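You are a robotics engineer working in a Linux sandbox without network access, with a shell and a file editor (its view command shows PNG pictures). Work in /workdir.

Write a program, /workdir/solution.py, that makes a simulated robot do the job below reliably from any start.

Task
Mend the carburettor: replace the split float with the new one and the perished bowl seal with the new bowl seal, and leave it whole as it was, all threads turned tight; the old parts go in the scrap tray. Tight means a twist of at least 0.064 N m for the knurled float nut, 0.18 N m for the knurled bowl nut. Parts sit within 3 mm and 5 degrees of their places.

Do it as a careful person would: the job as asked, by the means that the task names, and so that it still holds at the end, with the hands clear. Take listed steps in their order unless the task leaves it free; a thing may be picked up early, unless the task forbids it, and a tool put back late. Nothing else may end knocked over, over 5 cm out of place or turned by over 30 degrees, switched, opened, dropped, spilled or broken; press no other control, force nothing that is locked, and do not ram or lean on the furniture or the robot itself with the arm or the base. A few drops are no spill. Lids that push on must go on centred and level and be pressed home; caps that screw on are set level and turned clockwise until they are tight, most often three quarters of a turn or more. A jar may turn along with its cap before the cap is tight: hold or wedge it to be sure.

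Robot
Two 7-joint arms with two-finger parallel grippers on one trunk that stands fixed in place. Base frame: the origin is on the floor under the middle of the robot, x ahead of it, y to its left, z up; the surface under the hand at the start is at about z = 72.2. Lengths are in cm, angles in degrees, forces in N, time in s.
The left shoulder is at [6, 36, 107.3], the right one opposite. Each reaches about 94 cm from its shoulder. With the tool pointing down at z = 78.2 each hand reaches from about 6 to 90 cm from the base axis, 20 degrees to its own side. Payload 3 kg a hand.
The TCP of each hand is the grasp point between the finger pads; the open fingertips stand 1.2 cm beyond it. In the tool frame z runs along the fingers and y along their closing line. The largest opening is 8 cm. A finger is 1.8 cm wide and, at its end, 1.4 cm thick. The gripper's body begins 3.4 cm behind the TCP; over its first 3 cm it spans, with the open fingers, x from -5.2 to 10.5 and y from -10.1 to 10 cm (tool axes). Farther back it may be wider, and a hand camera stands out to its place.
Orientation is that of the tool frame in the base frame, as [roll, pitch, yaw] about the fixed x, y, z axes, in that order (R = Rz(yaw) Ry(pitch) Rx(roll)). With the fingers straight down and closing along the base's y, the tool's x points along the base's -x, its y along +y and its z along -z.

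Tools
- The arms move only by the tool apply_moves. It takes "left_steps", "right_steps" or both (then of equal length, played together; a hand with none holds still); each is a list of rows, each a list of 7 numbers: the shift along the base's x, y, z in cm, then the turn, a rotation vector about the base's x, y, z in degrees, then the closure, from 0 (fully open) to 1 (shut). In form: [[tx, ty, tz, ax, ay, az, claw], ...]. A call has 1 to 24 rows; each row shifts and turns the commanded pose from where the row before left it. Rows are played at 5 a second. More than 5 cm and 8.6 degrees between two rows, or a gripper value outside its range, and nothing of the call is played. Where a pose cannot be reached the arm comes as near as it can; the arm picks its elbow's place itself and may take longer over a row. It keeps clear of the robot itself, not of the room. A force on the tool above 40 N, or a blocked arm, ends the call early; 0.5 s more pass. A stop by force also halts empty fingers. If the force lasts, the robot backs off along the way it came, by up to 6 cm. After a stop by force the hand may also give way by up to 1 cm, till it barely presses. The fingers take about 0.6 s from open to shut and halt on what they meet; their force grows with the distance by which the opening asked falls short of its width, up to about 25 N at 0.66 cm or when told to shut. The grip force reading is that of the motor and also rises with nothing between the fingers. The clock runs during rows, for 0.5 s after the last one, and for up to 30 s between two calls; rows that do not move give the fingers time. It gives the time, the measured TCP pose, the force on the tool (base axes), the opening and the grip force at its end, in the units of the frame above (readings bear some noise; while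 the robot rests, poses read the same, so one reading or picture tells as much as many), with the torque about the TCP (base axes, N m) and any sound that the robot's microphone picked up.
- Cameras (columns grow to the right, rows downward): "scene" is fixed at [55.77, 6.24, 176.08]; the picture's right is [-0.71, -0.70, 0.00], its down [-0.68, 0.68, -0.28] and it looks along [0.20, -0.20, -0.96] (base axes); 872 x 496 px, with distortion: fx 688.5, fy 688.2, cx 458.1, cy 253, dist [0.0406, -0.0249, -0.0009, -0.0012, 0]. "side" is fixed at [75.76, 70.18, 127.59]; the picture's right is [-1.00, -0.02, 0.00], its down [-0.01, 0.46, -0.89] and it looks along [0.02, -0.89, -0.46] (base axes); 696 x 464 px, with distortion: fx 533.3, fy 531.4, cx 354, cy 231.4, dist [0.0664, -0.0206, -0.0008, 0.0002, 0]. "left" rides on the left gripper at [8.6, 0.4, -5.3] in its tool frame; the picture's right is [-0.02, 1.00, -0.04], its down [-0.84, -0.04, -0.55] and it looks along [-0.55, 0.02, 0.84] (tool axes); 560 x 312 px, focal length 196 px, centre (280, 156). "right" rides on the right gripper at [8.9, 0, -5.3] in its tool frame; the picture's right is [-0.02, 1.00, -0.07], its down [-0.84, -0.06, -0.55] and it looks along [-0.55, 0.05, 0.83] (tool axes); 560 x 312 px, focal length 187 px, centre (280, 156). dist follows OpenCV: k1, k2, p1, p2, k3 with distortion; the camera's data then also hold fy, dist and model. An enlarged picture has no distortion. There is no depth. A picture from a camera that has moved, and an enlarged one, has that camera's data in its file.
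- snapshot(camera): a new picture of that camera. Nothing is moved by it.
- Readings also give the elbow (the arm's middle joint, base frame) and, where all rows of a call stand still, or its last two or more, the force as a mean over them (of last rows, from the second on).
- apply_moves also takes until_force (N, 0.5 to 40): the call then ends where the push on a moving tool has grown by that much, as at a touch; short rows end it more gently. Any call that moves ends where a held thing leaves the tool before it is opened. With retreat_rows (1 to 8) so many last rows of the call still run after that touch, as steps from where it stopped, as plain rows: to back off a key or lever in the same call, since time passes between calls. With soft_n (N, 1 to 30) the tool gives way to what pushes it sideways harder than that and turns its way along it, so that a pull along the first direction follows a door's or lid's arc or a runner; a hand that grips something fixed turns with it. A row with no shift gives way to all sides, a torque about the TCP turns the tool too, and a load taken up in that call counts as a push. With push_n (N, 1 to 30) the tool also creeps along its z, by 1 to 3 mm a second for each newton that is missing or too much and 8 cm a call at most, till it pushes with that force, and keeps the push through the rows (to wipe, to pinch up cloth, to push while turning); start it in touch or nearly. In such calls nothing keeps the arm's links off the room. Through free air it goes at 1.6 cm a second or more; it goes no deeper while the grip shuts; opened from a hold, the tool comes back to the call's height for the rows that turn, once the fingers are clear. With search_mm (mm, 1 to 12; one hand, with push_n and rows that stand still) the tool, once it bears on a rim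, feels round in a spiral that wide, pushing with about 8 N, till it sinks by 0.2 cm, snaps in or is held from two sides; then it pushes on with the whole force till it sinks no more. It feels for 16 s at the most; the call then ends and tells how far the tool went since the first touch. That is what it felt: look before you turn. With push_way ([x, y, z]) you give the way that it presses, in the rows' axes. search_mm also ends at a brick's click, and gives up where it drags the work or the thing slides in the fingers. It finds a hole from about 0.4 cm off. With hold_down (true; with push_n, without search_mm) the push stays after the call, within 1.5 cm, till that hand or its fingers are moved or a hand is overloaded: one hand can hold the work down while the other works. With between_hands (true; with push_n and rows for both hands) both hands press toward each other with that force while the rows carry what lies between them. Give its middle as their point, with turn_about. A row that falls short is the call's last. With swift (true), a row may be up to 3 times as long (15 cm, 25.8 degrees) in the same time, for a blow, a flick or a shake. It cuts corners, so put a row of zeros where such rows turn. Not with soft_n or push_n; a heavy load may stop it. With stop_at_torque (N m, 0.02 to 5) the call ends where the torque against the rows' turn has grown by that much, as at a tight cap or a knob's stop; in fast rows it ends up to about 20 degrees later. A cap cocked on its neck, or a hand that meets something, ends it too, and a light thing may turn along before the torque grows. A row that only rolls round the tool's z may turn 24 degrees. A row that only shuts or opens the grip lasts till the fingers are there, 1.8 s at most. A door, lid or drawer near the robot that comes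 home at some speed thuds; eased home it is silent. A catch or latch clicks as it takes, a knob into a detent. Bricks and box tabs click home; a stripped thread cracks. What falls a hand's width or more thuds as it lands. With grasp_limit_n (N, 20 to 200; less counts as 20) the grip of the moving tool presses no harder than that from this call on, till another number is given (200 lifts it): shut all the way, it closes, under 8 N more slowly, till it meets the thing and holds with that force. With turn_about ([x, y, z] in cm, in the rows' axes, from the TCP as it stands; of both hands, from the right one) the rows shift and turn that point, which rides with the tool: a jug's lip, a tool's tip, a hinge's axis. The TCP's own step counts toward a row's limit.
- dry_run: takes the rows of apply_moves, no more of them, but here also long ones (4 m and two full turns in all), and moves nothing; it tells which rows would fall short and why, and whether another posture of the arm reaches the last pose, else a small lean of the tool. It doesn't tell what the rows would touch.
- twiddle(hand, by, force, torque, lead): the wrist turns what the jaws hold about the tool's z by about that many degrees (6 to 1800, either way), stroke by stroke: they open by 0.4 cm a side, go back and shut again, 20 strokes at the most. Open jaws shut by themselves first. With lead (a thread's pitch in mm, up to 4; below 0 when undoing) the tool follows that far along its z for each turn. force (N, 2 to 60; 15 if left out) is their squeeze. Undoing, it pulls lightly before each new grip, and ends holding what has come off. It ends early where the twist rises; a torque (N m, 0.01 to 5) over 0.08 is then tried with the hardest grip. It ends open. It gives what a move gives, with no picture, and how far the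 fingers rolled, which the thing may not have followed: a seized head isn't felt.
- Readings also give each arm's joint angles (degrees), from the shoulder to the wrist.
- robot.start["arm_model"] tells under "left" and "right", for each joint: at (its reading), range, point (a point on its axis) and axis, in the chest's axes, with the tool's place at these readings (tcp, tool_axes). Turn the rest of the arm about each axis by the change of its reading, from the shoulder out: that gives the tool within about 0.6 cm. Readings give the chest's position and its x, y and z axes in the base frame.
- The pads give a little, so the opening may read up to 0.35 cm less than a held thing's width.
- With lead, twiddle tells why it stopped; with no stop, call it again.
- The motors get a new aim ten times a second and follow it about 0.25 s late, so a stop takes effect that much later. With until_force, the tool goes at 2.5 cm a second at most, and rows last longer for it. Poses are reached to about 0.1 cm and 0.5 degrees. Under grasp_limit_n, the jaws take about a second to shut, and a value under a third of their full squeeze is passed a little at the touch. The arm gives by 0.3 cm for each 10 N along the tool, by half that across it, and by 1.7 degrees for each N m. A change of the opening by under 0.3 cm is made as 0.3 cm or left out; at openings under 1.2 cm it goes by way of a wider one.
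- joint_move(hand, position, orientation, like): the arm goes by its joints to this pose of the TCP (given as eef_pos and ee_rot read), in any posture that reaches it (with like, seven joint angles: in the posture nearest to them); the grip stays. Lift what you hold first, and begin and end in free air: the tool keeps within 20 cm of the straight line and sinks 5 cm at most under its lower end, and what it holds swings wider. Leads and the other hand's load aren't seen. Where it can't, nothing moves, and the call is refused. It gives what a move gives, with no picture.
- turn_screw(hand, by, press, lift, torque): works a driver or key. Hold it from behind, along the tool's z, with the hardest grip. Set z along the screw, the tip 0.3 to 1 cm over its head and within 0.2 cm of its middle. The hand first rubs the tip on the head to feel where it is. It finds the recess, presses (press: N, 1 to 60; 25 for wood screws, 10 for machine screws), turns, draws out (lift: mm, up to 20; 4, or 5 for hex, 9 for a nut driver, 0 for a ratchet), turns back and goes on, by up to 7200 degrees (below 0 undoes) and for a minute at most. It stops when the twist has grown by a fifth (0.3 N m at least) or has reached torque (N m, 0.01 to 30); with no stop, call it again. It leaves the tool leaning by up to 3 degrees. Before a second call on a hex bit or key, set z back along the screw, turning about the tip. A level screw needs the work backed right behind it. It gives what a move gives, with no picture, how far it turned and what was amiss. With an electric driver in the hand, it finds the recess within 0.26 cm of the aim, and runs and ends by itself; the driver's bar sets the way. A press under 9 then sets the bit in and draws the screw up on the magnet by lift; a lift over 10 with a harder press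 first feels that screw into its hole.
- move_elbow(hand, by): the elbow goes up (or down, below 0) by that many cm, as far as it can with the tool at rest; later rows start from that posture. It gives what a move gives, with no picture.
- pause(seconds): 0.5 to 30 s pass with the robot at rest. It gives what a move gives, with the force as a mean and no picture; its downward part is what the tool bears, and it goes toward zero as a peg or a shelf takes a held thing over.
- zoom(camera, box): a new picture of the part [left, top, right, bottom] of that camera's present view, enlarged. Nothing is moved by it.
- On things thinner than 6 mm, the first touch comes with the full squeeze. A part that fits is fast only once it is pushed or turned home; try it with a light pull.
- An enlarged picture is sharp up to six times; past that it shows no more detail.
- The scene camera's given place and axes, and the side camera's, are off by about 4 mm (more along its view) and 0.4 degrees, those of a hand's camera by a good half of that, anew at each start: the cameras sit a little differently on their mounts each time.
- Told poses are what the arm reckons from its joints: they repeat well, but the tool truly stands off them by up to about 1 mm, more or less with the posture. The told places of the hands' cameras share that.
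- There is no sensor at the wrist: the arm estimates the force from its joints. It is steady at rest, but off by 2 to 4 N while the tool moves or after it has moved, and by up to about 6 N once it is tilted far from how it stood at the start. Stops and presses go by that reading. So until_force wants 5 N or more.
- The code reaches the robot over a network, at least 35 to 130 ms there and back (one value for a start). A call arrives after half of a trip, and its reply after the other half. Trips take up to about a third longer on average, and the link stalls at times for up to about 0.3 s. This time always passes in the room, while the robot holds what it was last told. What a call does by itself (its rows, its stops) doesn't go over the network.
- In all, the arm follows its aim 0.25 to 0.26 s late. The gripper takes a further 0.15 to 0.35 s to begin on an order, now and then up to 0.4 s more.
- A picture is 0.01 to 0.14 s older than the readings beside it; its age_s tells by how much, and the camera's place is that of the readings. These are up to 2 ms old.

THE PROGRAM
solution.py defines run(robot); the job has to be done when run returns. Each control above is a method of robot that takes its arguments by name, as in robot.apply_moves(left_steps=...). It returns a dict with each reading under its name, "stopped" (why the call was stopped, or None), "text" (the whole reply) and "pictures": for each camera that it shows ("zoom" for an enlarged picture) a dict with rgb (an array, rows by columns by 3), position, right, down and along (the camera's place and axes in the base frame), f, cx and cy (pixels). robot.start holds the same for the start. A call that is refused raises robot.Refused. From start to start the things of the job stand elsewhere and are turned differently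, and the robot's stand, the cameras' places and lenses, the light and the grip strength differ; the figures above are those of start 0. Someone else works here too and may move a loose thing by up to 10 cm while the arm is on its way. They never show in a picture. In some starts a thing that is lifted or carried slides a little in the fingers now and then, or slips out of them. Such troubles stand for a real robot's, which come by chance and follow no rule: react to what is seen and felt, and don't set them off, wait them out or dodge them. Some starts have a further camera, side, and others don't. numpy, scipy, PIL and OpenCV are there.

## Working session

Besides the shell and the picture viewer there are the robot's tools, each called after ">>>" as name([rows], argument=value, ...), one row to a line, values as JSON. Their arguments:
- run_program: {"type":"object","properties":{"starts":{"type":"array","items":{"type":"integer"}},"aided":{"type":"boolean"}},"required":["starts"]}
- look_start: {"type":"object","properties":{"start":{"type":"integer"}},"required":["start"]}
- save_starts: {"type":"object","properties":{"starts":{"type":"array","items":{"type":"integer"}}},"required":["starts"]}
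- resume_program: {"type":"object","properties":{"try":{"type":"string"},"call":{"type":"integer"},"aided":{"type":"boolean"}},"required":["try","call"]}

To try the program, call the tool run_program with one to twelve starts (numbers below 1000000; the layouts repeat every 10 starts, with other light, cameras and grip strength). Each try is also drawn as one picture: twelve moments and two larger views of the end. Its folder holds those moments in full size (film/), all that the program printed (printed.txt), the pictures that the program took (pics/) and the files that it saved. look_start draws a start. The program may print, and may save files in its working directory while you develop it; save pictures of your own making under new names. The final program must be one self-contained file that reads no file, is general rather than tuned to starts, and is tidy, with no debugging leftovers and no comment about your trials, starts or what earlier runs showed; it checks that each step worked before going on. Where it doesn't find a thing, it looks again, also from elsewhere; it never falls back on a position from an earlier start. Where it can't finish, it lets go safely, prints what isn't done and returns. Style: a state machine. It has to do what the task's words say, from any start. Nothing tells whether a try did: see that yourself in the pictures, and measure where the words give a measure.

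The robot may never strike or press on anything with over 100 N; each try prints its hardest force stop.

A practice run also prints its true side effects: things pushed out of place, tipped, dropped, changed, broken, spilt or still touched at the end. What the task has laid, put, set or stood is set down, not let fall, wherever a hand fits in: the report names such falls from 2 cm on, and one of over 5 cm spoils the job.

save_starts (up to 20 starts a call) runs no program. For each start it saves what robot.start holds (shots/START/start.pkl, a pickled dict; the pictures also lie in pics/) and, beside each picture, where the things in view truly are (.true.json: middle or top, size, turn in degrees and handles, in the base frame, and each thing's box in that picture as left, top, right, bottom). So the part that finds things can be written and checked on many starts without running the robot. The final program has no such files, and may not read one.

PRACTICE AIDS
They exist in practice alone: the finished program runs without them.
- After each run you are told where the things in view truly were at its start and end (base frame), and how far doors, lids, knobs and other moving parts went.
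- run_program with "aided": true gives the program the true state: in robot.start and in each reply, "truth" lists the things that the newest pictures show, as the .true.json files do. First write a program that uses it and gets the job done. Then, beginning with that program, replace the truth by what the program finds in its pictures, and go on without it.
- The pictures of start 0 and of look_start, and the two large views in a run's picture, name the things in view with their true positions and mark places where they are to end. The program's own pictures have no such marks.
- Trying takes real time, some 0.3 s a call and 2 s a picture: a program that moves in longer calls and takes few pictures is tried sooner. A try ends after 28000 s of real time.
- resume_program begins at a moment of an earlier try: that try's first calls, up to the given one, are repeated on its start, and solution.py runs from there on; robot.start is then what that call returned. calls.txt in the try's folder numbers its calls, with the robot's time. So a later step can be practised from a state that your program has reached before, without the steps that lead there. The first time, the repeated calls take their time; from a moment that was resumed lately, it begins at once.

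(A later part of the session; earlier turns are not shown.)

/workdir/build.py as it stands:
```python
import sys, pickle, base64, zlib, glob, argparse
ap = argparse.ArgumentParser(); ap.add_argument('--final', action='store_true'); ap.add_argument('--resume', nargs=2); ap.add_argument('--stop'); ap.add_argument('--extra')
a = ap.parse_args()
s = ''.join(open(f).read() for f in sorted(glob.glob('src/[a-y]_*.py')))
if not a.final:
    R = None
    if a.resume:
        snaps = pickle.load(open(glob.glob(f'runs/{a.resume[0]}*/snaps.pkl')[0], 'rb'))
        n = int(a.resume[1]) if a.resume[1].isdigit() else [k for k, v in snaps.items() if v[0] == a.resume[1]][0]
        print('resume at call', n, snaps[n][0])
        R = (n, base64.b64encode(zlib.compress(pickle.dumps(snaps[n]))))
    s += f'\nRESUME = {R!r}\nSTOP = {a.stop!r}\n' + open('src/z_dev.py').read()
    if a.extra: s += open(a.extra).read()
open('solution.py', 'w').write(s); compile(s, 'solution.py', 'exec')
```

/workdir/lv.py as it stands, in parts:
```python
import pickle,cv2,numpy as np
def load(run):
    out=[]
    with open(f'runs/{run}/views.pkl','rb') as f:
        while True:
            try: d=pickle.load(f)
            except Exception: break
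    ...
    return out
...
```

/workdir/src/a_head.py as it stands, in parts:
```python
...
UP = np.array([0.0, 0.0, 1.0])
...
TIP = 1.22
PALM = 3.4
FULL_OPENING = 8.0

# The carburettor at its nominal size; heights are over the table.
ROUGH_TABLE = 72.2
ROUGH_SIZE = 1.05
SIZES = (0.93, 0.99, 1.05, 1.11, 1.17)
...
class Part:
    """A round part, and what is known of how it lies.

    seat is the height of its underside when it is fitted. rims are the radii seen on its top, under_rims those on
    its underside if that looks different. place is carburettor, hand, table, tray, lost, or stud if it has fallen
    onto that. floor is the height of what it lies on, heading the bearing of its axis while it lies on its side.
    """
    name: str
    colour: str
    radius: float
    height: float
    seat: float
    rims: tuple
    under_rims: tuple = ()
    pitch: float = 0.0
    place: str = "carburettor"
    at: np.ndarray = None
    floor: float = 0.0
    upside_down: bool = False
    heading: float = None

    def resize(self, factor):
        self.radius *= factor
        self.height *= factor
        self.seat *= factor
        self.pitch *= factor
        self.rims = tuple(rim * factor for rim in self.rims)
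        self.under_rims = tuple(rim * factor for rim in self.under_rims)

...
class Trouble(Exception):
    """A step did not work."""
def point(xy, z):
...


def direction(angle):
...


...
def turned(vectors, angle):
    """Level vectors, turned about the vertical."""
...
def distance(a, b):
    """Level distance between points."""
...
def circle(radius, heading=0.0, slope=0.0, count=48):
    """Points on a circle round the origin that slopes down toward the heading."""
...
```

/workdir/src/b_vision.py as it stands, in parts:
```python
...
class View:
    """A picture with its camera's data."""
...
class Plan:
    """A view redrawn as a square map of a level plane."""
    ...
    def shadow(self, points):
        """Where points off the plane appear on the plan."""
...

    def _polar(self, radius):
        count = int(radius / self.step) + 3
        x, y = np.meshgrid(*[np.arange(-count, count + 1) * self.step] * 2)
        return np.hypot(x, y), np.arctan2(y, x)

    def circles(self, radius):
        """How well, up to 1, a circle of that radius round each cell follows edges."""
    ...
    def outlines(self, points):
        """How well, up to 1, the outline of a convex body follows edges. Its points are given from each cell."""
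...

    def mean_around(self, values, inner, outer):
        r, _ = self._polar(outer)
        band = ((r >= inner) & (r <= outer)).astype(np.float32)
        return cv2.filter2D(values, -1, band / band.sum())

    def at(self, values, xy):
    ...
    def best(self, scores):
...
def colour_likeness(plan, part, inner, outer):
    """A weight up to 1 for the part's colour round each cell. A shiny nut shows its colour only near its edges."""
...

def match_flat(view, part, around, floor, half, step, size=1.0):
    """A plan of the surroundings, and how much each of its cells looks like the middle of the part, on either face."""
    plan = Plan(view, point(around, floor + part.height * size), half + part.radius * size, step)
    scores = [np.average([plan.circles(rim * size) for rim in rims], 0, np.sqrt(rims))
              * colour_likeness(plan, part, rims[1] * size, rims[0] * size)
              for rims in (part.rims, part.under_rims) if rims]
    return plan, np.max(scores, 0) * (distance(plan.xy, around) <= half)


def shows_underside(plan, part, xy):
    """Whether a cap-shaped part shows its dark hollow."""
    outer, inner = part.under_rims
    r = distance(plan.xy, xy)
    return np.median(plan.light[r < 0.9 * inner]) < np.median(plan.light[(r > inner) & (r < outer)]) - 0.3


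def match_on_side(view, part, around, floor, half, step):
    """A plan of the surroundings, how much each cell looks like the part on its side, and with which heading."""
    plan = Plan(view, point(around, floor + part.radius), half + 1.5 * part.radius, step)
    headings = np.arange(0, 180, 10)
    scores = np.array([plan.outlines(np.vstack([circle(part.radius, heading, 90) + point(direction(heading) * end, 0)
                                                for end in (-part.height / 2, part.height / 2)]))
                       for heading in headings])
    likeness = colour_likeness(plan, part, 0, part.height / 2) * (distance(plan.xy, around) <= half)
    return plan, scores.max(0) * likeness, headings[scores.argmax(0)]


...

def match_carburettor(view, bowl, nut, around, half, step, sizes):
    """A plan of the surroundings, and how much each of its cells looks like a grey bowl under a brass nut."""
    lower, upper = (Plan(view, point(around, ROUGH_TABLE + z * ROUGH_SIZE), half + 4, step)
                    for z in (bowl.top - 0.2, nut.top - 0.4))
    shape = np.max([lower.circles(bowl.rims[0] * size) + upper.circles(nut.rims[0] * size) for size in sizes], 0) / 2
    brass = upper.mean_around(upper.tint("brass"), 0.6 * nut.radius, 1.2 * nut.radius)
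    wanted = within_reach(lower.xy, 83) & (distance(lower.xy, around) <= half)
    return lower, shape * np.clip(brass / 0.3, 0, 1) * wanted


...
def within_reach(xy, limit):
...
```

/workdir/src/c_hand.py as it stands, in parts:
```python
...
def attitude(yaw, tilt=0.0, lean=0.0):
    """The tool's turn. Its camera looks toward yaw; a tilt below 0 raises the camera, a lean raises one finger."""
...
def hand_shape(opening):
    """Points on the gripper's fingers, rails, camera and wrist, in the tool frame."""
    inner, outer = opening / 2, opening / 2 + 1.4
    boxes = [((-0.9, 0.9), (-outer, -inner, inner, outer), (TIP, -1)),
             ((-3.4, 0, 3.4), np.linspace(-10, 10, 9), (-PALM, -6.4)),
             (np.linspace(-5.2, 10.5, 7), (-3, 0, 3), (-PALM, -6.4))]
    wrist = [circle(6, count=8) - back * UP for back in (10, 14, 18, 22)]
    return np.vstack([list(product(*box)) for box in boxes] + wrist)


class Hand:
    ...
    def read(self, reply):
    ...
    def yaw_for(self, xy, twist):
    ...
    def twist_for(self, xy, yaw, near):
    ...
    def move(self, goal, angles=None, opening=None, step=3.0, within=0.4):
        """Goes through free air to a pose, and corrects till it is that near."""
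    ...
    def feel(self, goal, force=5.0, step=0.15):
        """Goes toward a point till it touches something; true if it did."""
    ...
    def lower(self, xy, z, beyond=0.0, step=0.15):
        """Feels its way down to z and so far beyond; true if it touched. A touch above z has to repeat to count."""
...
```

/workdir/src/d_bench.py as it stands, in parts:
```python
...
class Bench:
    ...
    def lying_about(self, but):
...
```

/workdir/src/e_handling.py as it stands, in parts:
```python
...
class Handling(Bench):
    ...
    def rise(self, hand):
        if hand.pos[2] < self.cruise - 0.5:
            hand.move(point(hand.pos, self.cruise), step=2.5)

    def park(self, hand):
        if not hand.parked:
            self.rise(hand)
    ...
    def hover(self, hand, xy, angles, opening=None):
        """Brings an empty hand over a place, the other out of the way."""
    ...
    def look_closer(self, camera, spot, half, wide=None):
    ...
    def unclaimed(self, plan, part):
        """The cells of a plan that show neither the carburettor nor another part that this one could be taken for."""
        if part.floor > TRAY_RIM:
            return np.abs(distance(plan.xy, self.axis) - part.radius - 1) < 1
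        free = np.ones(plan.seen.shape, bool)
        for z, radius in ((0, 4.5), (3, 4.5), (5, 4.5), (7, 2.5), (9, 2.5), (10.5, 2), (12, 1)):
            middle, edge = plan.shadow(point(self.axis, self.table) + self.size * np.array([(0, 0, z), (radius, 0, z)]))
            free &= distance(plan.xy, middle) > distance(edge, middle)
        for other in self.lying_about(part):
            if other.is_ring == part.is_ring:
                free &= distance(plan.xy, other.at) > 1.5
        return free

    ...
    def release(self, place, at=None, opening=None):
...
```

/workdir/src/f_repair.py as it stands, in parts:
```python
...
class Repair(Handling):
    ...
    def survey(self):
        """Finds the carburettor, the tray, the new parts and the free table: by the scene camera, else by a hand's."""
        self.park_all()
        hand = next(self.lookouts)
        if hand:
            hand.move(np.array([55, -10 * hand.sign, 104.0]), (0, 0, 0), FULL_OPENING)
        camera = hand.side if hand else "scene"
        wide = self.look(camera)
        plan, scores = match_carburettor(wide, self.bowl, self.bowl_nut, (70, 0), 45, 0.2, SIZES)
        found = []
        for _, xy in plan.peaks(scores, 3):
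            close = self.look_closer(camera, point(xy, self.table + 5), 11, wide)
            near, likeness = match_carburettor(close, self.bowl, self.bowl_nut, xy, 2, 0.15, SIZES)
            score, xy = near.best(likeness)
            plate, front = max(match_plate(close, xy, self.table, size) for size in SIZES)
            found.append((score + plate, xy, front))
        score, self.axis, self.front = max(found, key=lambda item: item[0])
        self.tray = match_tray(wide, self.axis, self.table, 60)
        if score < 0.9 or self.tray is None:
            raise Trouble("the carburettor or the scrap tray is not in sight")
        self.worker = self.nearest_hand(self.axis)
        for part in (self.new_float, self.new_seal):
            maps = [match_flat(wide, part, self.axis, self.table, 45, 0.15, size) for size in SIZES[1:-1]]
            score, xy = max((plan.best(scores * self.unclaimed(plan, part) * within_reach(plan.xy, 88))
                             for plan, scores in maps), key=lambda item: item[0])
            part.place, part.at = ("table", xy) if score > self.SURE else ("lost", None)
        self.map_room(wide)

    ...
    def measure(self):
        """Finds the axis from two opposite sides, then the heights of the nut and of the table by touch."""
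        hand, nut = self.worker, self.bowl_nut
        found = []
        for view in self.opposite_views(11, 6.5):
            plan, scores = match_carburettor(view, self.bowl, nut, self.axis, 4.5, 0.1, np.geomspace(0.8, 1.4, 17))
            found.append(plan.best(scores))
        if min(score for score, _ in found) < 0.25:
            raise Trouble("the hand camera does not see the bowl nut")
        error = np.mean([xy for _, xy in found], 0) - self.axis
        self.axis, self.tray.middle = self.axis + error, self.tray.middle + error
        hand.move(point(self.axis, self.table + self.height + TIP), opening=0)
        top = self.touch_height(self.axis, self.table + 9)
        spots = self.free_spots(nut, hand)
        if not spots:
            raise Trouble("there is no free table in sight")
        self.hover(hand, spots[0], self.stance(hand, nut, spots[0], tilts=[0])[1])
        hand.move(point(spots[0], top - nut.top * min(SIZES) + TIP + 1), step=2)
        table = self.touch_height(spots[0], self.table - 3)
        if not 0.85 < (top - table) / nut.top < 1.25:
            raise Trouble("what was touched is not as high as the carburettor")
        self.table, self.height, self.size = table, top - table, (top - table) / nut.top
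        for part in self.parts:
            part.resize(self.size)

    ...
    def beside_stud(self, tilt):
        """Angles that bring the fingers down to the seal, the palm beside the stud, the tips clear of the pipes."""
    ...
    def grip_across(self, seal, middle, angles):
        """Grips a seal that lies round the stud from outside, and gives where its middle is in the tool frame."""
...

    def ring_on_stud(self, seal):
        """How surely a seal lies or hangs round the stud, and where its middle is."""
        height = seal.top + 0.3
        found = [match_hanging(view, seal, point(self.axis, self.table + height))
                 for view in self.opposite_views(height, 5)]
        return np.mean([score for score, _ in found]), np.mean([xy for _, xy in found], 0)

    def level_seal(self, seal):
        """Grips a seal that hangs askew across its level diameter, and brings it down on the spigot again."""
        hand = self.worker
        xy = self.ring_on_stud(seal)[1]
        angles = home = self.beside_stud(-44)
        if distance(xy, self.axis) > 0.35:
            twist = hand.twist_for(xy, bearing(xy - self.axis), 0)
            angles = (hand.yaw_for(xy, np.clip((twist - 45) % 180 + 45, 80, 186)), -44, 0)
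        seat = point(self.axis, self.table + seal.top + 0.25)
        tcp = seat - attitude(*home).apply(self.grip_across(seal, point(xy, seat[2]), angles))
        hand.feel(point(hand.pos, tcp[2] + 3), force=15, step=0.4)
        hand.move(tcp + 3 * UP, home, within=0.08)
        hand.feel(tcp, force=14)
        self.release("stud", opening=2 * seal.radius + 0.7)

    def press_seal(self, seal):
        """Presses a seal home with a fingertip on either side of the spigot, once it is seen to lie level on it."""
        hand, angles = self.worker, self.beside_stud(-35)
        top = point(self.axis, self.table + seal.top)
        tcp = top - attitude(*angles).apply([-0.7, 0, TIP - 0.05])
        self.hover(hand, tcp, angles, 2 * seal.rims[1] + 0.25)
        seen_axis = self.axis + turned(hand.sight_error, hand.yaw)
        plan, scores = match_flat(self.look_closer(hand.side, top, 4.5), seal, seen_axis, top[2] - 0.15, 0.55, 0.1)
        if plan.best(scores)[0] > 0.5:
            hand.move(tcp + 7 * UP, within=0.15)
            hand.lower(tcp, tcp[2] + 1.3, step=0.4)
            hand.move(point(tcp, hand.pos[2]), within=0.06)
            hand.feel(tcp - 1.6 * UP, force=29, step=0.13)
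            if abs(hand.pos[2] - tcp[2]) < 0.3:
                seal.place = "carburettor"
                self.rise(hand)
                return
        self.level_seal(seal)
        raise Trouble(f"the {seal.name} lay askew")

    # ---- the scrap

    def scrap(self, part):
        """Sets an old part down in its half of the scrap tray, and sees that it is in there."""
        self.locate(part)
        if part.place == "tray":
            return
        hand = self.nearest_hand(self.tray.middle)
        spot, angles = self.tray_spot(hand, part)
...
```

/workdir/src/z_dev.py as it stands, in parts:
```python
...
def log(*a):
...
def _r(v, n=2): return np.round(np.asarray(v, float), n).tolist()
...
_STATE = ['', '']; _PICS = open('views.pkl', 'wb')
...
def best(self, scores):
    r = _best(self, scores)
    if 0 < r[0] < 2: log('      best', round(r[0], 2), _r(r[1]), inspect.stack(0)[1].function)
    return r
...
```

```bash
cd /workdir && cat > tn3.py <<'E'
import pickle
from lv import *
from multiprocessing import Pool
exec(open('src/a_head.py').read()+open('src/b_vision.py').read())
cv2.setNumThreads(1)
K=pickle.load(open('/tmp/k40.pkl','rb'))
L=[d for d in K if d['part']=='bowl nut']
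L=[d for i,d in enumerate(L) if i%7==0 or d['run'][-1] in '123469']+[d for d in K if d['part']=='float nut']
def f(d):
    v=View(d['pic']); k=d['size']; c=np.array(d['t'][0])
    part=Part("bowl nut", "brass", 1.18, 1.5, 10.88, (1.15, 0.85), (1.12, 0.35), pitch=0.1) if d['part']=='bowl nut' else Part("float nut", "brass", 0.93, 1.0, 8.8, (0.9, 0.5), pitch=0.14)
    part.resize(k)
    plan,s=match_flat(v,part,c[:2],d['table'],2.0,0.07)
    col=colour_likeness(plan,part,part.rims[1],part.rims[0])
    out={'old':s.max()}
    for r1,r2,dz in [(1.15,0.85,0.4),(1.17,0.85,0.4),(1.17,0.83,0.4),(1.17,0.87,0.4),(1.17,0.85,0.5),(1.19,0.85,0.45)]:
        sc=np.average([plan.outlines(circle(r1*k)-dz*k*UP),plan.circles(r2*k)],0,np.sqrt([r1,r2]))*col
        out[(r1,r2,dz)]=sc.max()
    p2,s2,h=match_on_side(v,part,c[:2],d['table'],2.0,0.07); out['side']=s2.max()
    xy=p2.best(s2)[1]
    top=Plan(v,point(c[:2],d['table']+1.9*part.radius),2+1.5*part.radius,0.07)
    for rr in (0.25,0.35,0.45):
        st=np.hypot(*[top.mean_around(g,0,rr*part.height) for g in top.grain])
        out['stripe',rr]=top.at(st,xy)
    return int(round(d['t'][1]/45))+10*(d['part']=='float nut'),out
with Pool(2) as P: R=P.map(f,L)
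for key in R[0][1]:
    print(key,[ (c,np.round(np.quantile([o[key] for cc,o in R if cc==c],[0,.1,.5,1]),2).tolist()) for c in(0,2,4,10)])
E
time python3 tn3.py
```

```text
old [(0, [0.43, 0.45, 0.49, 0.78]), (2, [0.1, 0.37, 0.4, 0.51]), (4, [0.63, 0.67, 0.7, 0.89]), (10, [0.74, 0.79, 0.86, 0.93])]
(1.15, 0.85, 0.4) [(0, [0.51, 0.54, 0.59, 0.82]), (2, [0.31, 0.41, 0.46, 0.54]), (4, [0.41, 0.43, 0.44, 0.52]), (10, [0.6, 0.63, 0.68, 0.75])]
(1.17, 0.85, 0.4) [(0, [0.56, 0.58, 0.64, 0.83]), (2, [0.31, 0.4, 0.46, 0.54]), (4, [0.43, 0.45, 0.45, 0.53]), (10, [0.58, 0.62, 0.66, 0.75])]
(1.17, 0.83, 0.4) [(0, [0.55, 0.58, 0.64, 0.83]), (2, [0.31, 0.39, 0.45, 0.54]), (4, [0.42, 0.43, 0.44, 0.51]), (10, [0.56, 0.6, 0.64, 0.73])]
(1.17, 0.87, 0.4) [(0, [0.53, 0.56, 0.62, 0.82]), (2, [0.32, 0.4, 0.47, 0.56]), (4, [0.44, 0.47, 0.47, 0.55]), (10, [0.6, 0.64, 0.68, 0.75])]
(1.17, 0.85, 0.5) [(0, [0.55, 0.57, 0.62, 0.82]), (2, [0.31, 0.41, 0.48, 0.56]), (4, [0.46, 0.48, 0.49, 0.56]), (10, [0.6, 0.65, 0.69, 0.75])]
(1.19, 0.85, 0.45) [(0, [0.59, 0.62, 0.66, 0.84]), (2, [0.31, 0.4, 0.47, 0.56]), (4, [0.46, 0.46, 0.48, 0.56]), (10, [0.57, 0.63, 0.66, 0.74])]
side [(0, [0.49, 0.54, 0.58, 0.69]), (2, [0.13, 0.57, 0.62, 0.71]), (4, [0.5, 0.51, 0.55, 0.65]), (10, [0.6, 0.61, 0.65, 0.69])]
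('stripe', 0.25) [(0, [0.0, 0.0, 0.01, 0.07]), (2, [0.61, 0.67, 0.8, 0.87]), (4, [0.04, 0.06, 0.13, 0.39]), (10, [0.47, 0.55, 0.81, 0.92])]
('stripe', 0.35) [(0, [0.0, 0.0, 0.01, 0.06]), (2, [0.52, 0.55, 0.7, 0.78]), (4, [0.03, 0.07, 0.1, 0.17]), (10, [0.16, 0.3, 0.53, 0.85])]
('stripe', 0.45) [(0, [0.0, 0.01, 0.03, 0.12]), (2, [0.35, 0.42, 0.56, 0.68]), (4, [0.02, 0.04, 0.07, 0.11]), (10, [0.06, 0.09, 0.26, 0.65])]
real	0m19.492s
user	0m35.342s
sys	0m1.311s
```

```bash
cd /workdir && cat > ed.py <<'E'
def sub(path, old, new):
    s = open('/workdir/src/' + path).read()
    assert s.count(old) == 1, (path, s.count(old), old[:60])
    open('/workdir/src/' + path, 'w').write(s.replace(old, new))
def between(path, start, end, new):
    s = open('/workdir/src/' + path).read()
    assert s.count(start) == 1, (path, s.count(start), start)
    i = s.index(start); j = s.index(end, i + len(start)) if end else len(s)
    open('/workdir/src/' + path, 'w').write(s[:i] + new + s[j:])
E
cp -r src src_v2 && python3 - <<'E'
from ed import *
sub('a_head.py','''    seat is the height of its underside when it is fitted. rims are the radii seen on its top, under_rims those on
    its underside if that looks different. place is carburettor, hand, table, tray, lost, or stud if it has fallen
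    onto that. floor is the height of what it lies on, heading the bearing of its axis while it lies on its side.
''','''    seat is the height of its underside when it is fitted. rims are the radii seen on its top, the outer one lower
    by the chamfer; under_rims are those on its underside if that looks different. place is carburettor, hand,
    table, tray, lost, or stud while it is loosely on that. floor is the height of what it lies on, heading the
    bearing of its axis while it lies on its side.
''')
sub('a_head.py','''    pitch: float = 0.0
''','''    chamfer: float = 0.0
    pitch: float = 0.0
''')
sub('a_head.py','''        self.pitch *= factor
''','''        self.chamfer *= factor
        self.pitch *= factor
''')
sub('d_bench.py','(1.15, 0.85), (1.12, 0.35), pitch=0.1)','(1.19, 0.85), (1.12, 0.35), 0.45, pitch=0.1)')
between('b_vision.py','    def _polar(self, radius):','    def mean_around','''    def _offsets(self, radius):
        count = int(radius / self.step) + 3
        return np.stack(np.meshgrid(*[np.arange(-count, count + 1) * self.step] * 2), -1)

    def _outline(self, points):
        """A kernel along the outline of a convex body, whose points are given from a cell, and its normals."""
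        flat = self.shadow(self.middle + points) - self.middle[:2]
        normals = np.arange(0, 360, 5.0)
        outside = self._offsets(np.abs(flat).max()) @ direction(normals) - (flat @ direction(normals)).max(0)
        band = np.exp(-0.5 * (outside.max(-1) / (0.6 * self.step)) ** 2)
        return band / band.sum(), normals[outside.argmax(-1)]

    def edges_along(self, points):
        """How well, up to 1, the outline of a convex body at each cell follows edges."""
        band, normals = self._outline(points)
        return sum(cv2.filter2D(grain * self.seen, -1, band * wave, borderType=cv2.BORDER_CONSTANT)
                   for grain, wave in zip(self.grain, direction(2 * normals)))

    def mean_along(self, values, points):
        return cv2.filter2D(values, -1, self._outline(points)[0])

''')
sub('b_vision.py','''        r, _ = self._polar(outer)
''','''        r = distance(self._offsets(outer), (0, 0))
''')
between('b_vision.py','''    scores = [np.average([plan.circles(rim * size)''','''    return plan, np.max(scores, 0) * (distance''','''    scores = []
    for rims, chamfer in ((part.rims, part.chamfer), (part.under_rims, 0))[:1 + bool(part.under_rims)]:
        outer, inner = size * np.array(rims)
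        edges = [plan.edges_along(circle(outer) - chamfer * UP), plan.edges_along(circle(inner))]
        scores.append(np.average(edges, 0, np.sqrt(rims)) * colour_likeness(plan, part, inner, outer))
''')
between('b_vision.py','''    scores = np.array([plan.outlines(np.vstack''','def match_carburettor','''    scores = np.array([plan.edges_along(np.vstack([circle(part.radius, heading, 90) + point(direction(heading) * end, 0)
                                                   for end in (-part.height / 2, part.height / 2)]))
                       for heading in headings])
    likeness = colour_likeness(plan, part, 0, part.height / 2) * (distance(plan.xy, around) <= half)
    if part.pitch:
        top = Plan(view, point(around, floor + 1.9 * part.radius), half + 1.5 * part.radius, step)
        knurl = np.hypot(*(top.mean_around(grain, 0, 0.35 * part.height) for grain in top.grain))
        likeness *= np.clip(0.3 + 2 * knurl, 0, 1)
    return plan, scores.max(0) * likeness, headings[scores.argmax(0)]


def match_hanging(view, ring, seat):
    """The score, the middle, the heading and the slope of a ring that lies or hangs round the stud."""
    plan = Plan(view, seat, ring.radius + 2.5, 0.1)
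    tint, near = plan.tint(ring.colour), distance(plan.xy, seat) < 2
    found = []
    for pose in [(0, 0), *product(range(0, 360, 15), (15, 24, 31, 37, 43, 49))]:
        edges = np.mean([plan.edges_along(circle(rim, *pose)) for rim in ring.rims], 0)
        likeness = 0.35 + np.clip(plan.mean_along(tint, circle(np.mean(ring.rims), *pose)), 0, 0.65)
        found.append((*plan.best(edges * likeness * near), *pose))
    return max(found, key=lambda item: item[0])


''')
sub('b_vision.py','''    shape = np.max([lower.circles(bowl.rims[0] * size) + upper.circles(nut.rims[0] * size) for size in sizes], 0) / 2
''','''    shape = np.max([lower.edges_along(circle(bowl.rims[0] * size)) + upper.edges_along(circle(nut.rims[0] * size))
                    for size in sizes], 0) / 2
''')
sub('c_hand.py','''    wrist = [circle(6, count=8) - back * UP for back in (10, 14, 18, 22)]
''','''    wrist = [circle(radius, count=radius + 2) - back * UP
             for radius, back in ((6, 10), (6, 14), *product((6, 10, 14), (17, 22)))]
''')
sub('e_handling.py','''            hand.move(point(hand.pos, self.cruise), step=2.5)
''','''            hand.move(point(hand.pos, self.cruise), step=2.5)
        if hand.angles[1] > 25:
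            hand.move(hand.pos, (hand.yaw, 0, 0))
''')
sub('e_handling.py','''            if other.is_ring == part.is_ring:
                free &= distance(plan.xy, other.at) > 1.5
''','''            if part.is_ring or not other.is_ring:
                free &= distance(plan.xy, other.at) > max(1.5, part.radius)
''')
sub('f_repair.py','''        self.axis, self.tray.middle = self.axis + error, self.tray.middle + error
''','''        for xy in (self.axis, self.tray.middle, *(part.at for part in self.lying_about(None))):
            xy += error
''')
between('f_repair.py','    def ring_on_stud(self, seal):','    # ---- the scrap','''    def ring_on_stud(self, seal):
        """Looks straight down on the stud: how surely a seal is round it, its middle, its heading and its slope."""
        hand, seat = self.worker, point(self.axis, self.table + seal.top + 0.3)
        self.hover(hand, self.axis, self.beside_stud(-35), 2 * seal.radius)
        score, xy, *pose = match_hanging(self.look_closer(hand.side, seat, 5), seal, seat)
        return score, xy - turned(hand.sight_error, hand.yaw), *pose

    def level_seal(self, seal):
        """Grips a seal that hangs askew across its level diameter, and brings it down on the spigot again."""
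        hand = self.worker
        _, xy, heading, slope = self.ring_on_stud(seal)
        angles = home = self.beside_stud(-44)
        if slope > 20:
            angles = (hand.yaw_for(xy, np.clip((hand.twist_for(xy, heading, 0) - 45) % 180 + 45, 80, 186)), -44, 0)
        seat = point(self.axis, self.table + seal.top + 0.25)
        tcp = seat - attitude(*home).apply(self.grip_across(seal, point(xy, seat[2]), angles))
        hand.feel(point(hand.pos, tcp[2] + 3), force=15, step=0.4)
        hand.move(tcp + 3 * UP, home, within=0.08)
        hand.feel(tcp, force=14)
        self.release("stud", opening=2 * seal.radius + 0.7)

    def press_seal(self, seal):
        """Presses a seal home with a fingertip on either side of the spigot, once it is seen to lie level on it."""
        hand, angles = self.worker, self.beside_stud(-35)
        tcp = point(self.axis, self.table + seal.top) - attitude(*angles).apply([-0.7, 0, TIP - 0.05])
        score, _, _, slope = self.ring_on_stud(seal)
        if score > 0.3 and slope < 20:
            hand.move(tcp + 7 * UP, angles, 2 * seal.rims[1] + 0.25, within=0.15)
            hand.lower(tcp, tcp[2] + 1.3, step=0.4)
            hand.move(point(tcp, hand.pos[2]), within=0.06)
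            hand.feel(tcp - 1.6 * UP, force=29, step=0.13)
            if abs(hand.pos[2] - tcp[2]) < 0.3:
                seal.place = "carburettor"
                self.rise(hand)
                return
        self.level_seal(seal)
        raise Trouble(f"the {seal.name} lay askew")

''')
s=open('src/z_dev.py').read()
s=s.replace("if 0 < r[0] < 2: log(","if 0 < r[0] < 2 and inspect.stack(0)[1].function != 'match_hanging': log(")
s+='''_mh = match_hanging
def match_hanging(*a):
    r = _mh(*a); log('   RING', round(r[0], 2), _r(r[1]), r[2:]); return r
'''
open('src/z_dev.py','w').write(s)
E
grep -n "circles\|outlines" src/*.py; cat > t1.py <<'E'
from lv import *
import time
exec(open('src/a_head.py').read()+open('src/b_vision.py').read())
for s in range(10):
    L=[d for d in load(f'040_start{s}') if d['kind']=='zoom' and ('press_seal' in d['who'][:2] or (s==6 and 'ring_on_stud' in d['who']))]
    for d in L[:2]:
        p=Part("new bowl seal", "grey" if s==6 else "green", 2.66, 0.38, 6.2, (2.66, 2.22)); p.resize(d['size']); t=time.time()
        print(s,d['n'],match_hanging(View(d['pic']),p,point(d['axis'],d['table']+p.top+0.3)),d['truth']['perished bowl seal' if s==6 else 'new bowl seal'],round(time.time()-t,1))
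E
python3 t1.py
```

```text
src/b_vision.py:189:    outlines = cv2.findContours(mask, cv2.RETR_EXTERNAL, cv2.CHAIN_APPROX_SIMPLE)[0]
src/b_vision.py:190:    for outline in sorted(outlines, key=cv2.contourArea, reverse=True):
0 285 (0.7738560438156128, array([ 71.17784407, -14.45676776]), 315, 15) ([71.2, -14.6, 79.0], 5, -72.0) 1.7
1 274 (0.7862224578857422, array([74.60676573, -3.74459341]), 300, 31) ([74.6, -3.4, 78.4], 2, -28.0) 1.6
2 247 (0.7552942633628845, array([74.03099681,  9.68172935]), 315, 15) ([73.9, 9.5, 79.0], 0, -79.0) 1.9
3 242 (0.8101998567581177, array([72.39251009,  8.87719778]), 60, 31) ([72.3, 8.6, 80.4], 6, -51.0) 1.7
4 219 (0.7450392246246338, array([72.27452786, 20.48622527]), 240, 15) ([72.4, 20.6, 79.9], 9, -85.0) 1.7
4 238 (0.7160710096359253, array([72.37452786, 20.58622527]), 285, 15) ([72.5, 20.7, 79.5], 0, -85.0) 1.8
5 285 (0.8124587535858154, array([73.75381637, -7.49808521]), 0, 0) ([74.0, -7.5, 79.3], 0, -93.0) 1.8
6 213 (0.6644335985183716, array([75.58078442, -0.54200211]), 45, 15) ([75.2, -0.3, 80.1], 28, -178.0) 2.2
6 216 (0.3755520284175873, array([74.88078442, -0.14200211]), 45, 24) ([75.2, -0.3, 80.1], 28, -178.0) 2.3
7 239 (0.7744113206863403, array([72.58998889, -8.82669144]), 285, 31) ([72.7, -8.6, 80.1], 0, -115.0) 2.1
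8 253 (0.7942714691162109, array([74.00105009,  0.61799031]), 0, 0) ([73.8, 0.5, 78.3], 0, -47.0) 1.8
9 237 (0.7751610279083252, array([73.34166847, 13.96970626]), 75, 31) ([73.7, 13.7, 78.3], 4, -83.0) 1.7
```

```bash
cd /workdir && cat > t1.py <<'E'
from lv import *
import time
exec(open('src/a_head.py').read()+open('src/b_vision.py').read())
for s in range(10):
    L=[d for d in load(f'040_start{s}') if d['kind']=='zoom' and ('press_seal' in d['who'][:2])]
    for d in L[:1]:
        k=d['size']; c=np.array(d['truth']['new bowl seal'][0]); v=View(d['pic']); plan=Plan(v,c+0.19*k*UP,4.5,0.05)
        out=[]
        for R in (np.arange(2.45,2.8,0.02),np.arange(2.05,2.35,0.02)):
            sc=[(plan.edges_along(circle(r*k))*(distance(plan.xy,c)<0.7)).max() for r in R]; out+= [round(R[np.argmax(sc)],2),round(float(max(sc)),2)]
        print(s,out,np.round(v.origin-c,1))
E
python3 t1.py
```

```text
0 [np.float64(2.73), 0.88, np.float64(2.17), 0.94] [ 1.8 -3.8 19.6]
1 [np.float64(2.63), 0.86, np.float64(2.21), 0.93] [ 1.9 -3.9 20.2]
2 [np.float64(2.63), 0.86, np.float64(2.13), 0.93] [ 2.2  3.7 20.2]
3 [np.float64(2.59), 0.86, np.float64(2.13), 0.94] [ 2.6  3.8 20.4]
4 [np.float64(2.49), 0.83, np.float64(2.05), 0.93] [ 2.   3.8 19.5]
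5 [np.float64(2.69), 0.86, np.float64(2.19), 0.93] [ 1.9 -3.4 20.2]
7 [np.float64(2.67), 0.88, np.float64(2.17), 0.89] [ 1.8 -4.  21. ]
8 [np.float64(2.69), 0.86, np.float64(2.21), 0.89] [ 1.9 -3.6 19.8]
9 [np.float64(2.57), 0.87, np.float64(2.07), 0.94] [ 2.1  3.6 19.3]
```

```bash
cd /workdir && python3 - <<'E'
from ed import *
sub('a_head.py','''FULL_OPENING = 8.0
''','''FULL_OPENING = 8.0
CAMERA = (8.75, 0, -5.3)
APPARENT_SIZES = (0.955, 0.99, 1.025)
''')
between('b_vision.py','def match_flat(','def shows_underside','''def match_flat(view, part, around, floor, half, step, sizes=APPARENT_SIZES):
    """A plan of the surroundings, and how much each of its cells looks like the middle of the part, on either face."""
    plan = Plan(view, point(around, floor + part.height), half + 1.1 * part.radius, step)
    scores = []
    for rims, chamfer in ((part.rims, part.chamfer), (part.under_rims, 0))[:1 + bool(part.under_rims)]:
        for outer, inner in np.outer(sizes, rims):
            edges = [plan.edges_along(circle(outer) - chamfer * UP), plan.edges_along(circle(inner))]
            scores.append(np.average(edges, 0, np.sqrt(rims)) * colour_likeness(plan, part, inner, outer))
    return plan, np.max(scores, 0) * (distance(plan.xy, around) <= half)


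''')
between('b_vision.py','def match_hanging(','def match_carburettor','''def match_hanging(view, ring, seat):
    """The score, the middle, the heading and the slope of a ring round the stud. It hangs out toward its low side."""
    plan = Plan(view, seat, ring.radius + 2.5, 0.1)
    tint = plan.tint(ring.colour)
    found = []
    for heading, slope in [(0, 0), *product(range(0, 360, 20), (24, 32, 40, 47))]:
        edges = np.max([np.mean([plan.edges_along(circle(rim, heading, slope)) for rim in rims], 0)
                        for rims in np.outer(APPARENT_SIZES, ring.rims)], 0)
        likeness = 0.35 + np.clip(plan.mean_along(tint, circle(np.mean(ring.rims), heading, slope)), 0, 0.65)
        near = distance(plan.xy, seat[:2] + direction(heading) * slope / 40) < 0.9
        found.append((*plan.best(edges * likeness * near), heading, slope))
    return max(found, key=lambda item: item[0])


''')
between('f_repair.py','''            maps = [match_flat(''','''            part.place, part.at = ("table", xy) if''','''            plan, scores = match_flat(wide, part, self.axis, self.table, 45, 0.15, SIZES[1:-1])
            score, xy = plan.best(scores * self.unclaimed(plan, part) * within_reach(plan.xy, 88))
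''')
between('f_repair.py','''        hand, seat = self.worker, point(self.axis, self.table + seal.top + 0.3)''','''    def level_seal''','''        hand, angles = self.worker, self.beside_stud(-35)
        self.hover(hand, self.axis - attitude(*angles).apply(CAMERA)[:2], angles, FULL_OPENING)
        error = turned(hand.sight_error, hand.yaw)
        seat = point(self.axis + error, self.table + seal.top + 0.3)
        score, xy, heading, slope = match_hanging(self.look_closer(hand.side, seat, 5), seal, seat)
        return score, xy - error, heading, slope

''')
sub('f_repair.py','        if slope > 20:\n','        if slope:\n')
sub('f_repair.py','''        if score > 0.3 and slope < 20:
            hand.move(tcp + 7 * UP, angles, 2 * seal.rims[1] + 0.25, within=0.15)
''','''        if score > self.LIKELY and not slope:
            self.hover(hand, tcp, angles, 2 * seal.rims[1] + 0.25)
            hand.move(tcp + 7 * UP, within=0.15)
''')
E
cat > x4.py <<'E'

# slip injection: while a part is held and moving, open the claw for a moment
import random
RATE = 1/45.0   # per second of holding
_rng = random.Random(); _seen = Counter(); ONLY = None; LIMIT = 1
def inject(p, name, kw):
    job = p.job
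    if name != 'apply_moves' or not job or not job.held or 'push_n' in kw: return None
    key = job.holder.side + '_steps'
    if key not in kw: return None
    rows = np.array(kw[key])
    if not np.abs(rows[:, :6]).sum() or (ONLY and job.held.name not in ONLY): return None
    who = [f.function for f in inspect.stack(0)]
    if 'is_on_thread' in who or 'roll' in who or _seen[_STATE[0]] >= LIMIT: return None
    for i in range(len(rows)):
        if _rng.random() < RATE*0.25:
            _seen[_STATE[0]] += 1
            if i:
                rep = p._r.apply_moves(**{**kw, key: rows[:i].tolist()})
                if rep['stopped']: return rep
                p.n += 1
            rest = rows[i:i+4].copy(); rest[:, 6] = 1 - min(8, job.holder.width + (3.3 if job.held.is_ring and 1 < job.holder.width < 4 else 0.5))/8
            rep = p._r.apply_moves(**{**kw, key: rest.tolist()}); p.n += 1
            log('   INJECT', job.held.name, 'row', i, who[2:7]); print('INJECT', job.held.name, round(rep[job.holder.side+'_eef_pos'][2]-job.table, 1), round(float(distance(rep[job.holder.side+'_eef_pos'], job.axis)), 1), end=' | ')
            return p._r.apply_moves(**{key: [[0]*6+[1]]})
    return None
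E
python3 build.py
```

```text
(no output)
```

>>> run_program(starts=[0,4,5,6,7,8,10,11,12,13], aided=true)

```text
start 0: the program ran to its end; ended at 1046 s after 522 calls; force stops 0; side effects: none; picture: runs/041_start0/film.png
truly, at the start (base frame, cm): new bowl seal middle [72.4, -37.3, 72.4], turned -91.0 degrees; new float middle [78.5, -31.0, 73.0], turned -96.0 degrees; float bowl middle [71.2, -14.6, 80.7], turned -105.0 degrees; knurled bowl nut middle [71.2, -14.6, 83.9], turned 50.0 degrees; perished bowl seal middle [71.2, -14.6, 78.6], turned -105.0 degrees; carb scrap top [88.2, 11.3, 72.6], turned -113.0 degrees
truly, at the end (base frame, cm): new bowl seal middle [71.2, -14.7, 78.6], turned -70.0 degrees; new float middle [71.2, -14.6, 80.1], turned -2.0 degrees; float bowl middle [71.2, -14.7, 80.7], turned -130.0 degrees; knurled bowl nut middle [71.2, -14.6, 83.8], turned 67.0 degrees; split float middle [85.5, 8.4, 73.3], turned -110.0 degrees; perished bowl seal middle [88.9, 14.1, 72.8], turned -18.0 degrees; carb scrap top [88.0, 11.4, 72.6], turned -113.0 degrees
238 Trouble in 'scrap the perished seal': the fingers shut to 0.0 cm instead of on the perished bowl seal
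315 Trouble in 'fit the new float': the part slipped out of the fingers
The carburettor is mended, and the old parts are in the scrap tray.
real 1267

start 4: the program ran to its end; ended at 837 s after 445 calls; force stops 0; side effects: none; picture: runs/041_start4/film.png
truly, at the start (base frame, cm): new bowl seal middle [73.2, -4.2, 72.9], turned -104.0 degrees; new float middle [78.4, 13.4, 73.5], turned -132.0 degrees; float bowl middle [72.4, 20.6, 81.8], turned -79.0 degrees; knurled bowl nut middle [72.4, 20.6, 85.1], turned 38.0 degrees; perished bowl seal middle [72.4, 20.6, 79.5], turned -79.0 degrees; carb scrap top [75.2, 51.0, 73.1], turned -67.0 degrees; scrap tray middle [75.2, 51.0, 73.7], turned -67.0 degrees
truly, at the end (base frame, cm): new bowl seal middle [72.5, 20.6, 79.5], turned -86.0 degrees; new float middle [72.5, 20.6, 81.1], turned -168.0 degrees; float bowl middle [72.5, 20.6, 81.8], turned -9.0 degrees; knurled bowl nut middle [72.4, 20.6, 85.1], turned -138.0 degrees; split float middle [74.6, 46.8, 73.9], turned 135.0 degrees; perished bowl seal middle [72.6, 53.4, 73.3], turned 148.0 degrees; carb scrap top [75.2, 51.0, 73.1], turned -67.0 degrees
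The carburettor is mended, and the old parts are in the scrap tray.
real 984

start 5: the program ran to its end; ended at 891 s after 467 calls; force stops 0; side effects: none; picture: runs/041_start5/film.png
truly, at the start (base frame, cm): new bowl seal middle [77.1, -29.1, 72.7], turned -109.0 degrees; new float middle [64.2, -29.9, 73.3], turned -91.0 degrees; float bowl middle [74.0, -7.5, 81.5], turned -99.0 degrees; fibre washer middle [74.0, -7.5, 83.8], turned -99.0 degrees; knurled bowl nut middle [74.0, -7.5, 84.8], turned -99.0 degrees; perished bowl seal middle [74.0, -7.5, 79.3], turned -99.0 degrees; carb scrap top [88.2, 16.1, 72.9], turned -88.0 degrees; scrap tray middle [88.2, 16.1, 73.7], turned -88.0 degrees
truly, at the end (base frame, cm): new bowl seal middle [74.0, -7.5, 79.3], turned -94.0 degrees; new float middle [73.9, -7.5, 80.9], turned 169.0 degrees; float bowl middle [74.0, -7.5, 81.5], turned -101.0 degrees; fibre washer middle [74.0, -7.4, 83.8], turned -95.0 degrees; knurled bowl nut middle [74.0, -7.5, 84.8], turned 61.0 degrees; split float middle [87.7, 12.7, 73.8], turned -91.0 degrees; perished bowl seal middle [88.0, 19.9, 73.1], turned 12.0 degrees; carb scrap top [88.1, 16.1, 72.9], turned -88.0 degrees
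265 Trouble in 'fit the new float': the fingers shut to 0.0 cm instead of on the new float
The carburettor is mended, and the old parts are in the scrap tray.
real 1051

start 6: the program ran to its end; ended at 884 s after 449 calls; force stops 0; side effects: none; picture: runs/041_start6/film.png
truly, at the start (base frame, cm): new bowl seal middle [70.4, -26.7, 73.0], turned -88.0 degrees; new float middle [78.1, -20.3, 73.6], turned -144.0 degrees; float bowl middle [74.8, -0.8, 82.1], turned -95.0 degrees; fibre washer middle [74.8, -0.8, 84.4], turned -95.0 degrees; knurled bowl nut middle [74.8, -0.8, 85.6], turned 88.0 degrees; perished bowl seal middle [74.8, -0.8, 79.7], turned -95.0 degrees; carb scrap top [85.9, 28.4, 73.1], turned -92.0 degrees
truly, at the end (base frame, cm): new bowl seal middle [74.8, -0.8, 79.7], turned -66.0 degrees; new float middle [74.8, -0.8, 81.4], turned -169.0 degrees; float bowl middle [74.8, -0.8, 82.1], turned -96.0 degrees; fibre washer middle [74.8, -0.8, 84.4], turned -85.0 degrees; knurled bowl nut middle [74.8, -0.8, 85.4], turned -147.0 degrees; split float middle [83.8, 25.4, 74.0], turned -33.0 degrees; perished bowl seal middle [84.4, 32.4, 73.3], turned -129.0 degrees; carb scrap top [85.9, 28.4, 73.1], turned -92.0 degrees
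253 Trouble in 'fit the new float': the right hand does not reach [ 77.8 -20.3  90.9]
The carburettor is mended, and the old parts are in the scrap tray.
real 1047

start 7: the program ran to its end; ended at 848 s after 443 calls; force stops 0; side effects: none; picture: runs/041_start7/film.png
truly, at the start (base frame, cm): new bowl seal middle [73.5, -24.8, 73.2], turned -85.0 degrees; new float middle [65.0, -23.9, 73.8], turned -87.0 degrees; float bowl middle [72.6, -8.5, 82.5], turned -99.0 degrees; fibre washer middle [72.6, -8.5, 85.0], turned -99.0 degrees; knurled bowl nut middle [72.6, -8.5, 86.1], turned 164.0 degrees; perished bowl seal middle [72.6, -8.5, 80.1], turned -99.0 degrees; carb scrap top [87.3, 18.7, 73.3], turned -83.0 degrees
truly, at the end (base frame, cm): new bowl seal middle [72.7, -8.4, 80.1], turned -101.0 degrees; new float middle [72.7, -8.5, 81.8], turned -175.0 degrees; float bowl middle [72.6, -8.5, 82.5], turned -99.0 degrees; fibre washer middle [72.6, -8.5, 85.0], turned -88.0 degrees; knurled bowl nut middle [72.6, -8.5, 86.0], turned -8.0 degrees; split float middle [85.1, 15.5, 74.2], turned -39.0 degrees; perished bowl seal middle [85.5, 22.7, 73.5], turned -118.0 degrees; carb scrap top [87.3, 18.7, 73.3], turned -83.0 degrees
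The carburettor is mended, and the old parts are in the scrap tray.
real 1020

start 8: the program ran to its end; ended at 962 s after 465 calls; force stops 0; side effects: none; picture: runs/041_start8/film.png
truly, at the start (base frame, cm): new bowl seal middle [68.2, -29.1, 71.7], turned -69.0 degrees; new float middle [84.3, -12.5, 72.3], turned -110.0 degrees; float bowl middle [73.8, 0.5, 80.6], turned -95.0 degrees; knurled bowl nut middle [73.8, 0.5, 83.9], turned -95.0 degrees; perished bowl seal middle [73.8, 0.5, 78.3], turned -95.0 degrees; carb scrap top [84.0, 27.1, 71.9], turned -103.0 degrees
truly, at the end (base frame, cm): new bowl seal middle [73.9, 0.5, 78.3], turned -47.0 degrees; new float middle [73.8, 0.6, 79.9], turned -128.0 degrees; float bowl middle [73.8, 0.5, 80.6], turned -94.0 degrees; knurled bowl nut middle [73.8, 0.5, 83.9], turned -42.0 degrees; split float middle [82.0, 23.4, 72.7], turned -43.0 degrees; perished bowl seal middle [83.9, 29.9, 72.1], turned -136.0 degrees; carb scrap top [84.0, 27.0, 71.9], turned -103.0 degrees
The carburettor is mended, and the old parts are in the scrap tray.
real 1138

start 10: the program ran to its end; ended at 1088 s after 513 calls; force stops 0; side effects: none; picture: runs/041_start10/film.png
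truly, at the start (base frame, cm): new bowl seal middle [72.4, -37.3, 72.4], turned -91.0 degrees; new float middle [78.5, -31.0, 73.0], turned -96.0 degrees; float bowl middle [71.2, -14.6, 80.7], turned -105.0 degrees; knurled bowl nut middle [71.2, -14.6, 83.9], turned 50.0 degrees; perished bowl seal middle [71.2, -14.6, 78.6], turned -105.0 degrees; carb scrap top [88.2, 11.3, 72.6], turned -113.0 degrees
truly, at the end (base frame, cm): new bowl seal middle [71.2, -14.6, 78.6], turned -70.0 degrees; new float middle [71.2, -14.6, 80.1], turned 119.0 degrees; float bowl middle [71.2, -14.7, 80.7], turned -107.0 degrees; knurled float nut middle [71.2, -14.6, 81.5], turned -12.0 degrees; knurled bowl nut middle [71.2, -14.6, 83.8], turned 139.0 degrees; split float middle [84.8, 8.9, 73.3], turned -98.0 degrees; perished bowl seal middle [88.8, 14.4, 72.8], turned -18.0 degrees; carb scrap top [88.2, 11.3, 72.6], turned -113.0 degrees
369 Trouble in 'fit the bowl': the fingers shut to 0.0 cm instead of on the float bowl
The carburettor is mended, and the old parts are in the scrap tray.
real 1319

start 11: the program ran to its end; ended at 1056 s after 592 calls; force stops 2, the hardest at 44 N; side effects: none; picture: runs/041_start11/film.png
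truly, at the start (base frame, cm): new bowl seal middle [79.2, -23.8, 71.6], turned -63.0 degrees; new float middle [70.2, -28.8, 72.2], turned -82.0 degrees; float bowl middle [74.6, -3.4, 80.2], turned -95.0 degrees; knurled bowl nut middle [74.6, -3.4, 83.5], turned -95.0 degrees; perished bowl seal middle [74.6, -3.4, 78.0], turned -95.0 degrees; carb scrap top [84.7, 21.9, 71.8], turned -111.0 degrees; scrap tray middle [84.7, 21.9, 72.5], turned -111.0 degrees
truly, at the end (base frame, cm): new bowl seal middle [74.7, -3.4, 78.0], turned -31.0 degrees; new float middle [74.7, -3.4, 79.6], turned -63.0 degrees; float bowl middle [74.6, -3.5, 80.3], turned -96.0 degrees; knurled bowl nut middle [74.6, -3.4, 83.5], turned -13.0 degrees; split float middle [82.6, 18.4, 72.6], turned -41.0 degrees; perished bowl seal middle [85.7, 24.7, 72.0], turned -150.0 degrees; carb scrap top [84.9, 21.8, 71.8], turned -111.0 degrees
83 Trouble in 'take off the bowl nut': the part slipped out of the fingers
239 Trouble in 'scrap the perished seal': the part slipped out of the fingers
254 Trouble in 'scrap the perished seal': the perished bowl seal could not be picked up
327 Trouble in 'scrap the perished seal': the left hand was stopped: stopped in row 1 (left hand): the force on the tool passed its limit at 44 N (the readings are from after the stop); the commanded pose is now the measured one
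The carburettor is mended, and the old parts are in the scrap tray.
real 1272

start 12: the program ran to its end; ended at 885 s after 469 calls; force stops 0; side effects: none; picture: runs/041_start12/film.png
truly, at the start (base frame, cm): new bowl seal middle [72.9, -16.9, 72.5], turned -98.0 degrees; new float middle [75.3, 0.1, 73.1], turned -109.0 degrees; float bowl middle [73.9, 9.5, 81.3], turned -87.0 degrees; fibre washer middle [73.9, 9.5, 83.5], turned -87.0 degrees; knurled bowl nut middle [73.9, 9.5, 84.7], turned -17.0 degrees; perished bowl seal middle [73.9, 9.5, 79.0], turned -87.0 degrees; carb scrap top [81.5, 40.5, 72.8], turned -74.0 degrees; scrap tray middle [81.5, 40.5, 73.5], turned -74.0 degrees
truly, at the end (base frame, cm): new bowl seal middle [73.9, 9.4, 79.0], turned 11.0 degrees; new float middle [74.0, 9.5, 80.6], turned -84.0 degrees; float bowl middle [73.9, 9.5, 81.3], turned -86.0 degrees; fibre washer middle [73.9, 9.4, 83.5], turned -89.0 degrees; knurled bowl nut middle [73.9, 9.5, 84.5], turned 170.0 degrees; split float middle [81.4, 36.5, 73.6], turned 131.0 degrees; perished bowl seal middle [80.3, 43.3, 73.0], turned -150.0 degrees; carb scrap top [81.5, 40.5, 72.8], turned -74.0 degrees
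The carburettor is mended, and the old parts are in the scrap tray.
real 1074

start 13: the program ran to its end; ended at 900 s after 460 calls; force stops 0; side effects: none; picture: runs/041_start13/film.png
truly, at the start (base frame, cm): new bowl seal middle [68.9, -19.8, 73.1], turned -70.0 degrees; new float middle [67.4, -6.0, 73.7], turned -85.0 degrees; float bowl middle [72.3, 8.7, 82.4], turned -88.0 degrees; fibre washer middle [72.3, 8.7, 84.8], turned -88.0 degrees; knurled bowl nut middle [72.3, 8.7, 85.9], turned 173.0 degrees; perished bowl seal middle [72.3, 8.7, 80.0], turned -88.0 degrees; carb scrap top [78.9, 36.0, 73.2], turned -102.0 degrees
truly, at the end (base frame, cm): new bowl seal middle [72.4, 8.6, 80.0], turned -39.0 degrees; new float middle [72.3, 8.7, 81.7], turned -53.0 degrees; float bowl middle [72.4, 8.7, 82.4], turned -88.0 degrees; fibre washer middle [72.3, 8.6, 84.8], turned -89.0 degrees; knurled bowl nut middle [72.3, 8.7, 85.8], turned 152.0 degrees; split float middle [77.5, 32.5, 74.1], turned 109.0 degrees; perished bowl seal middle [79.8, 39.5, 73.4], turned -140.0 degrees; carb scrap top [78.9, 36.0, 73.2], turned -102.0 degrees
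The carburettor is mended, and the old parts are in the scrap tray.
real 1052
```

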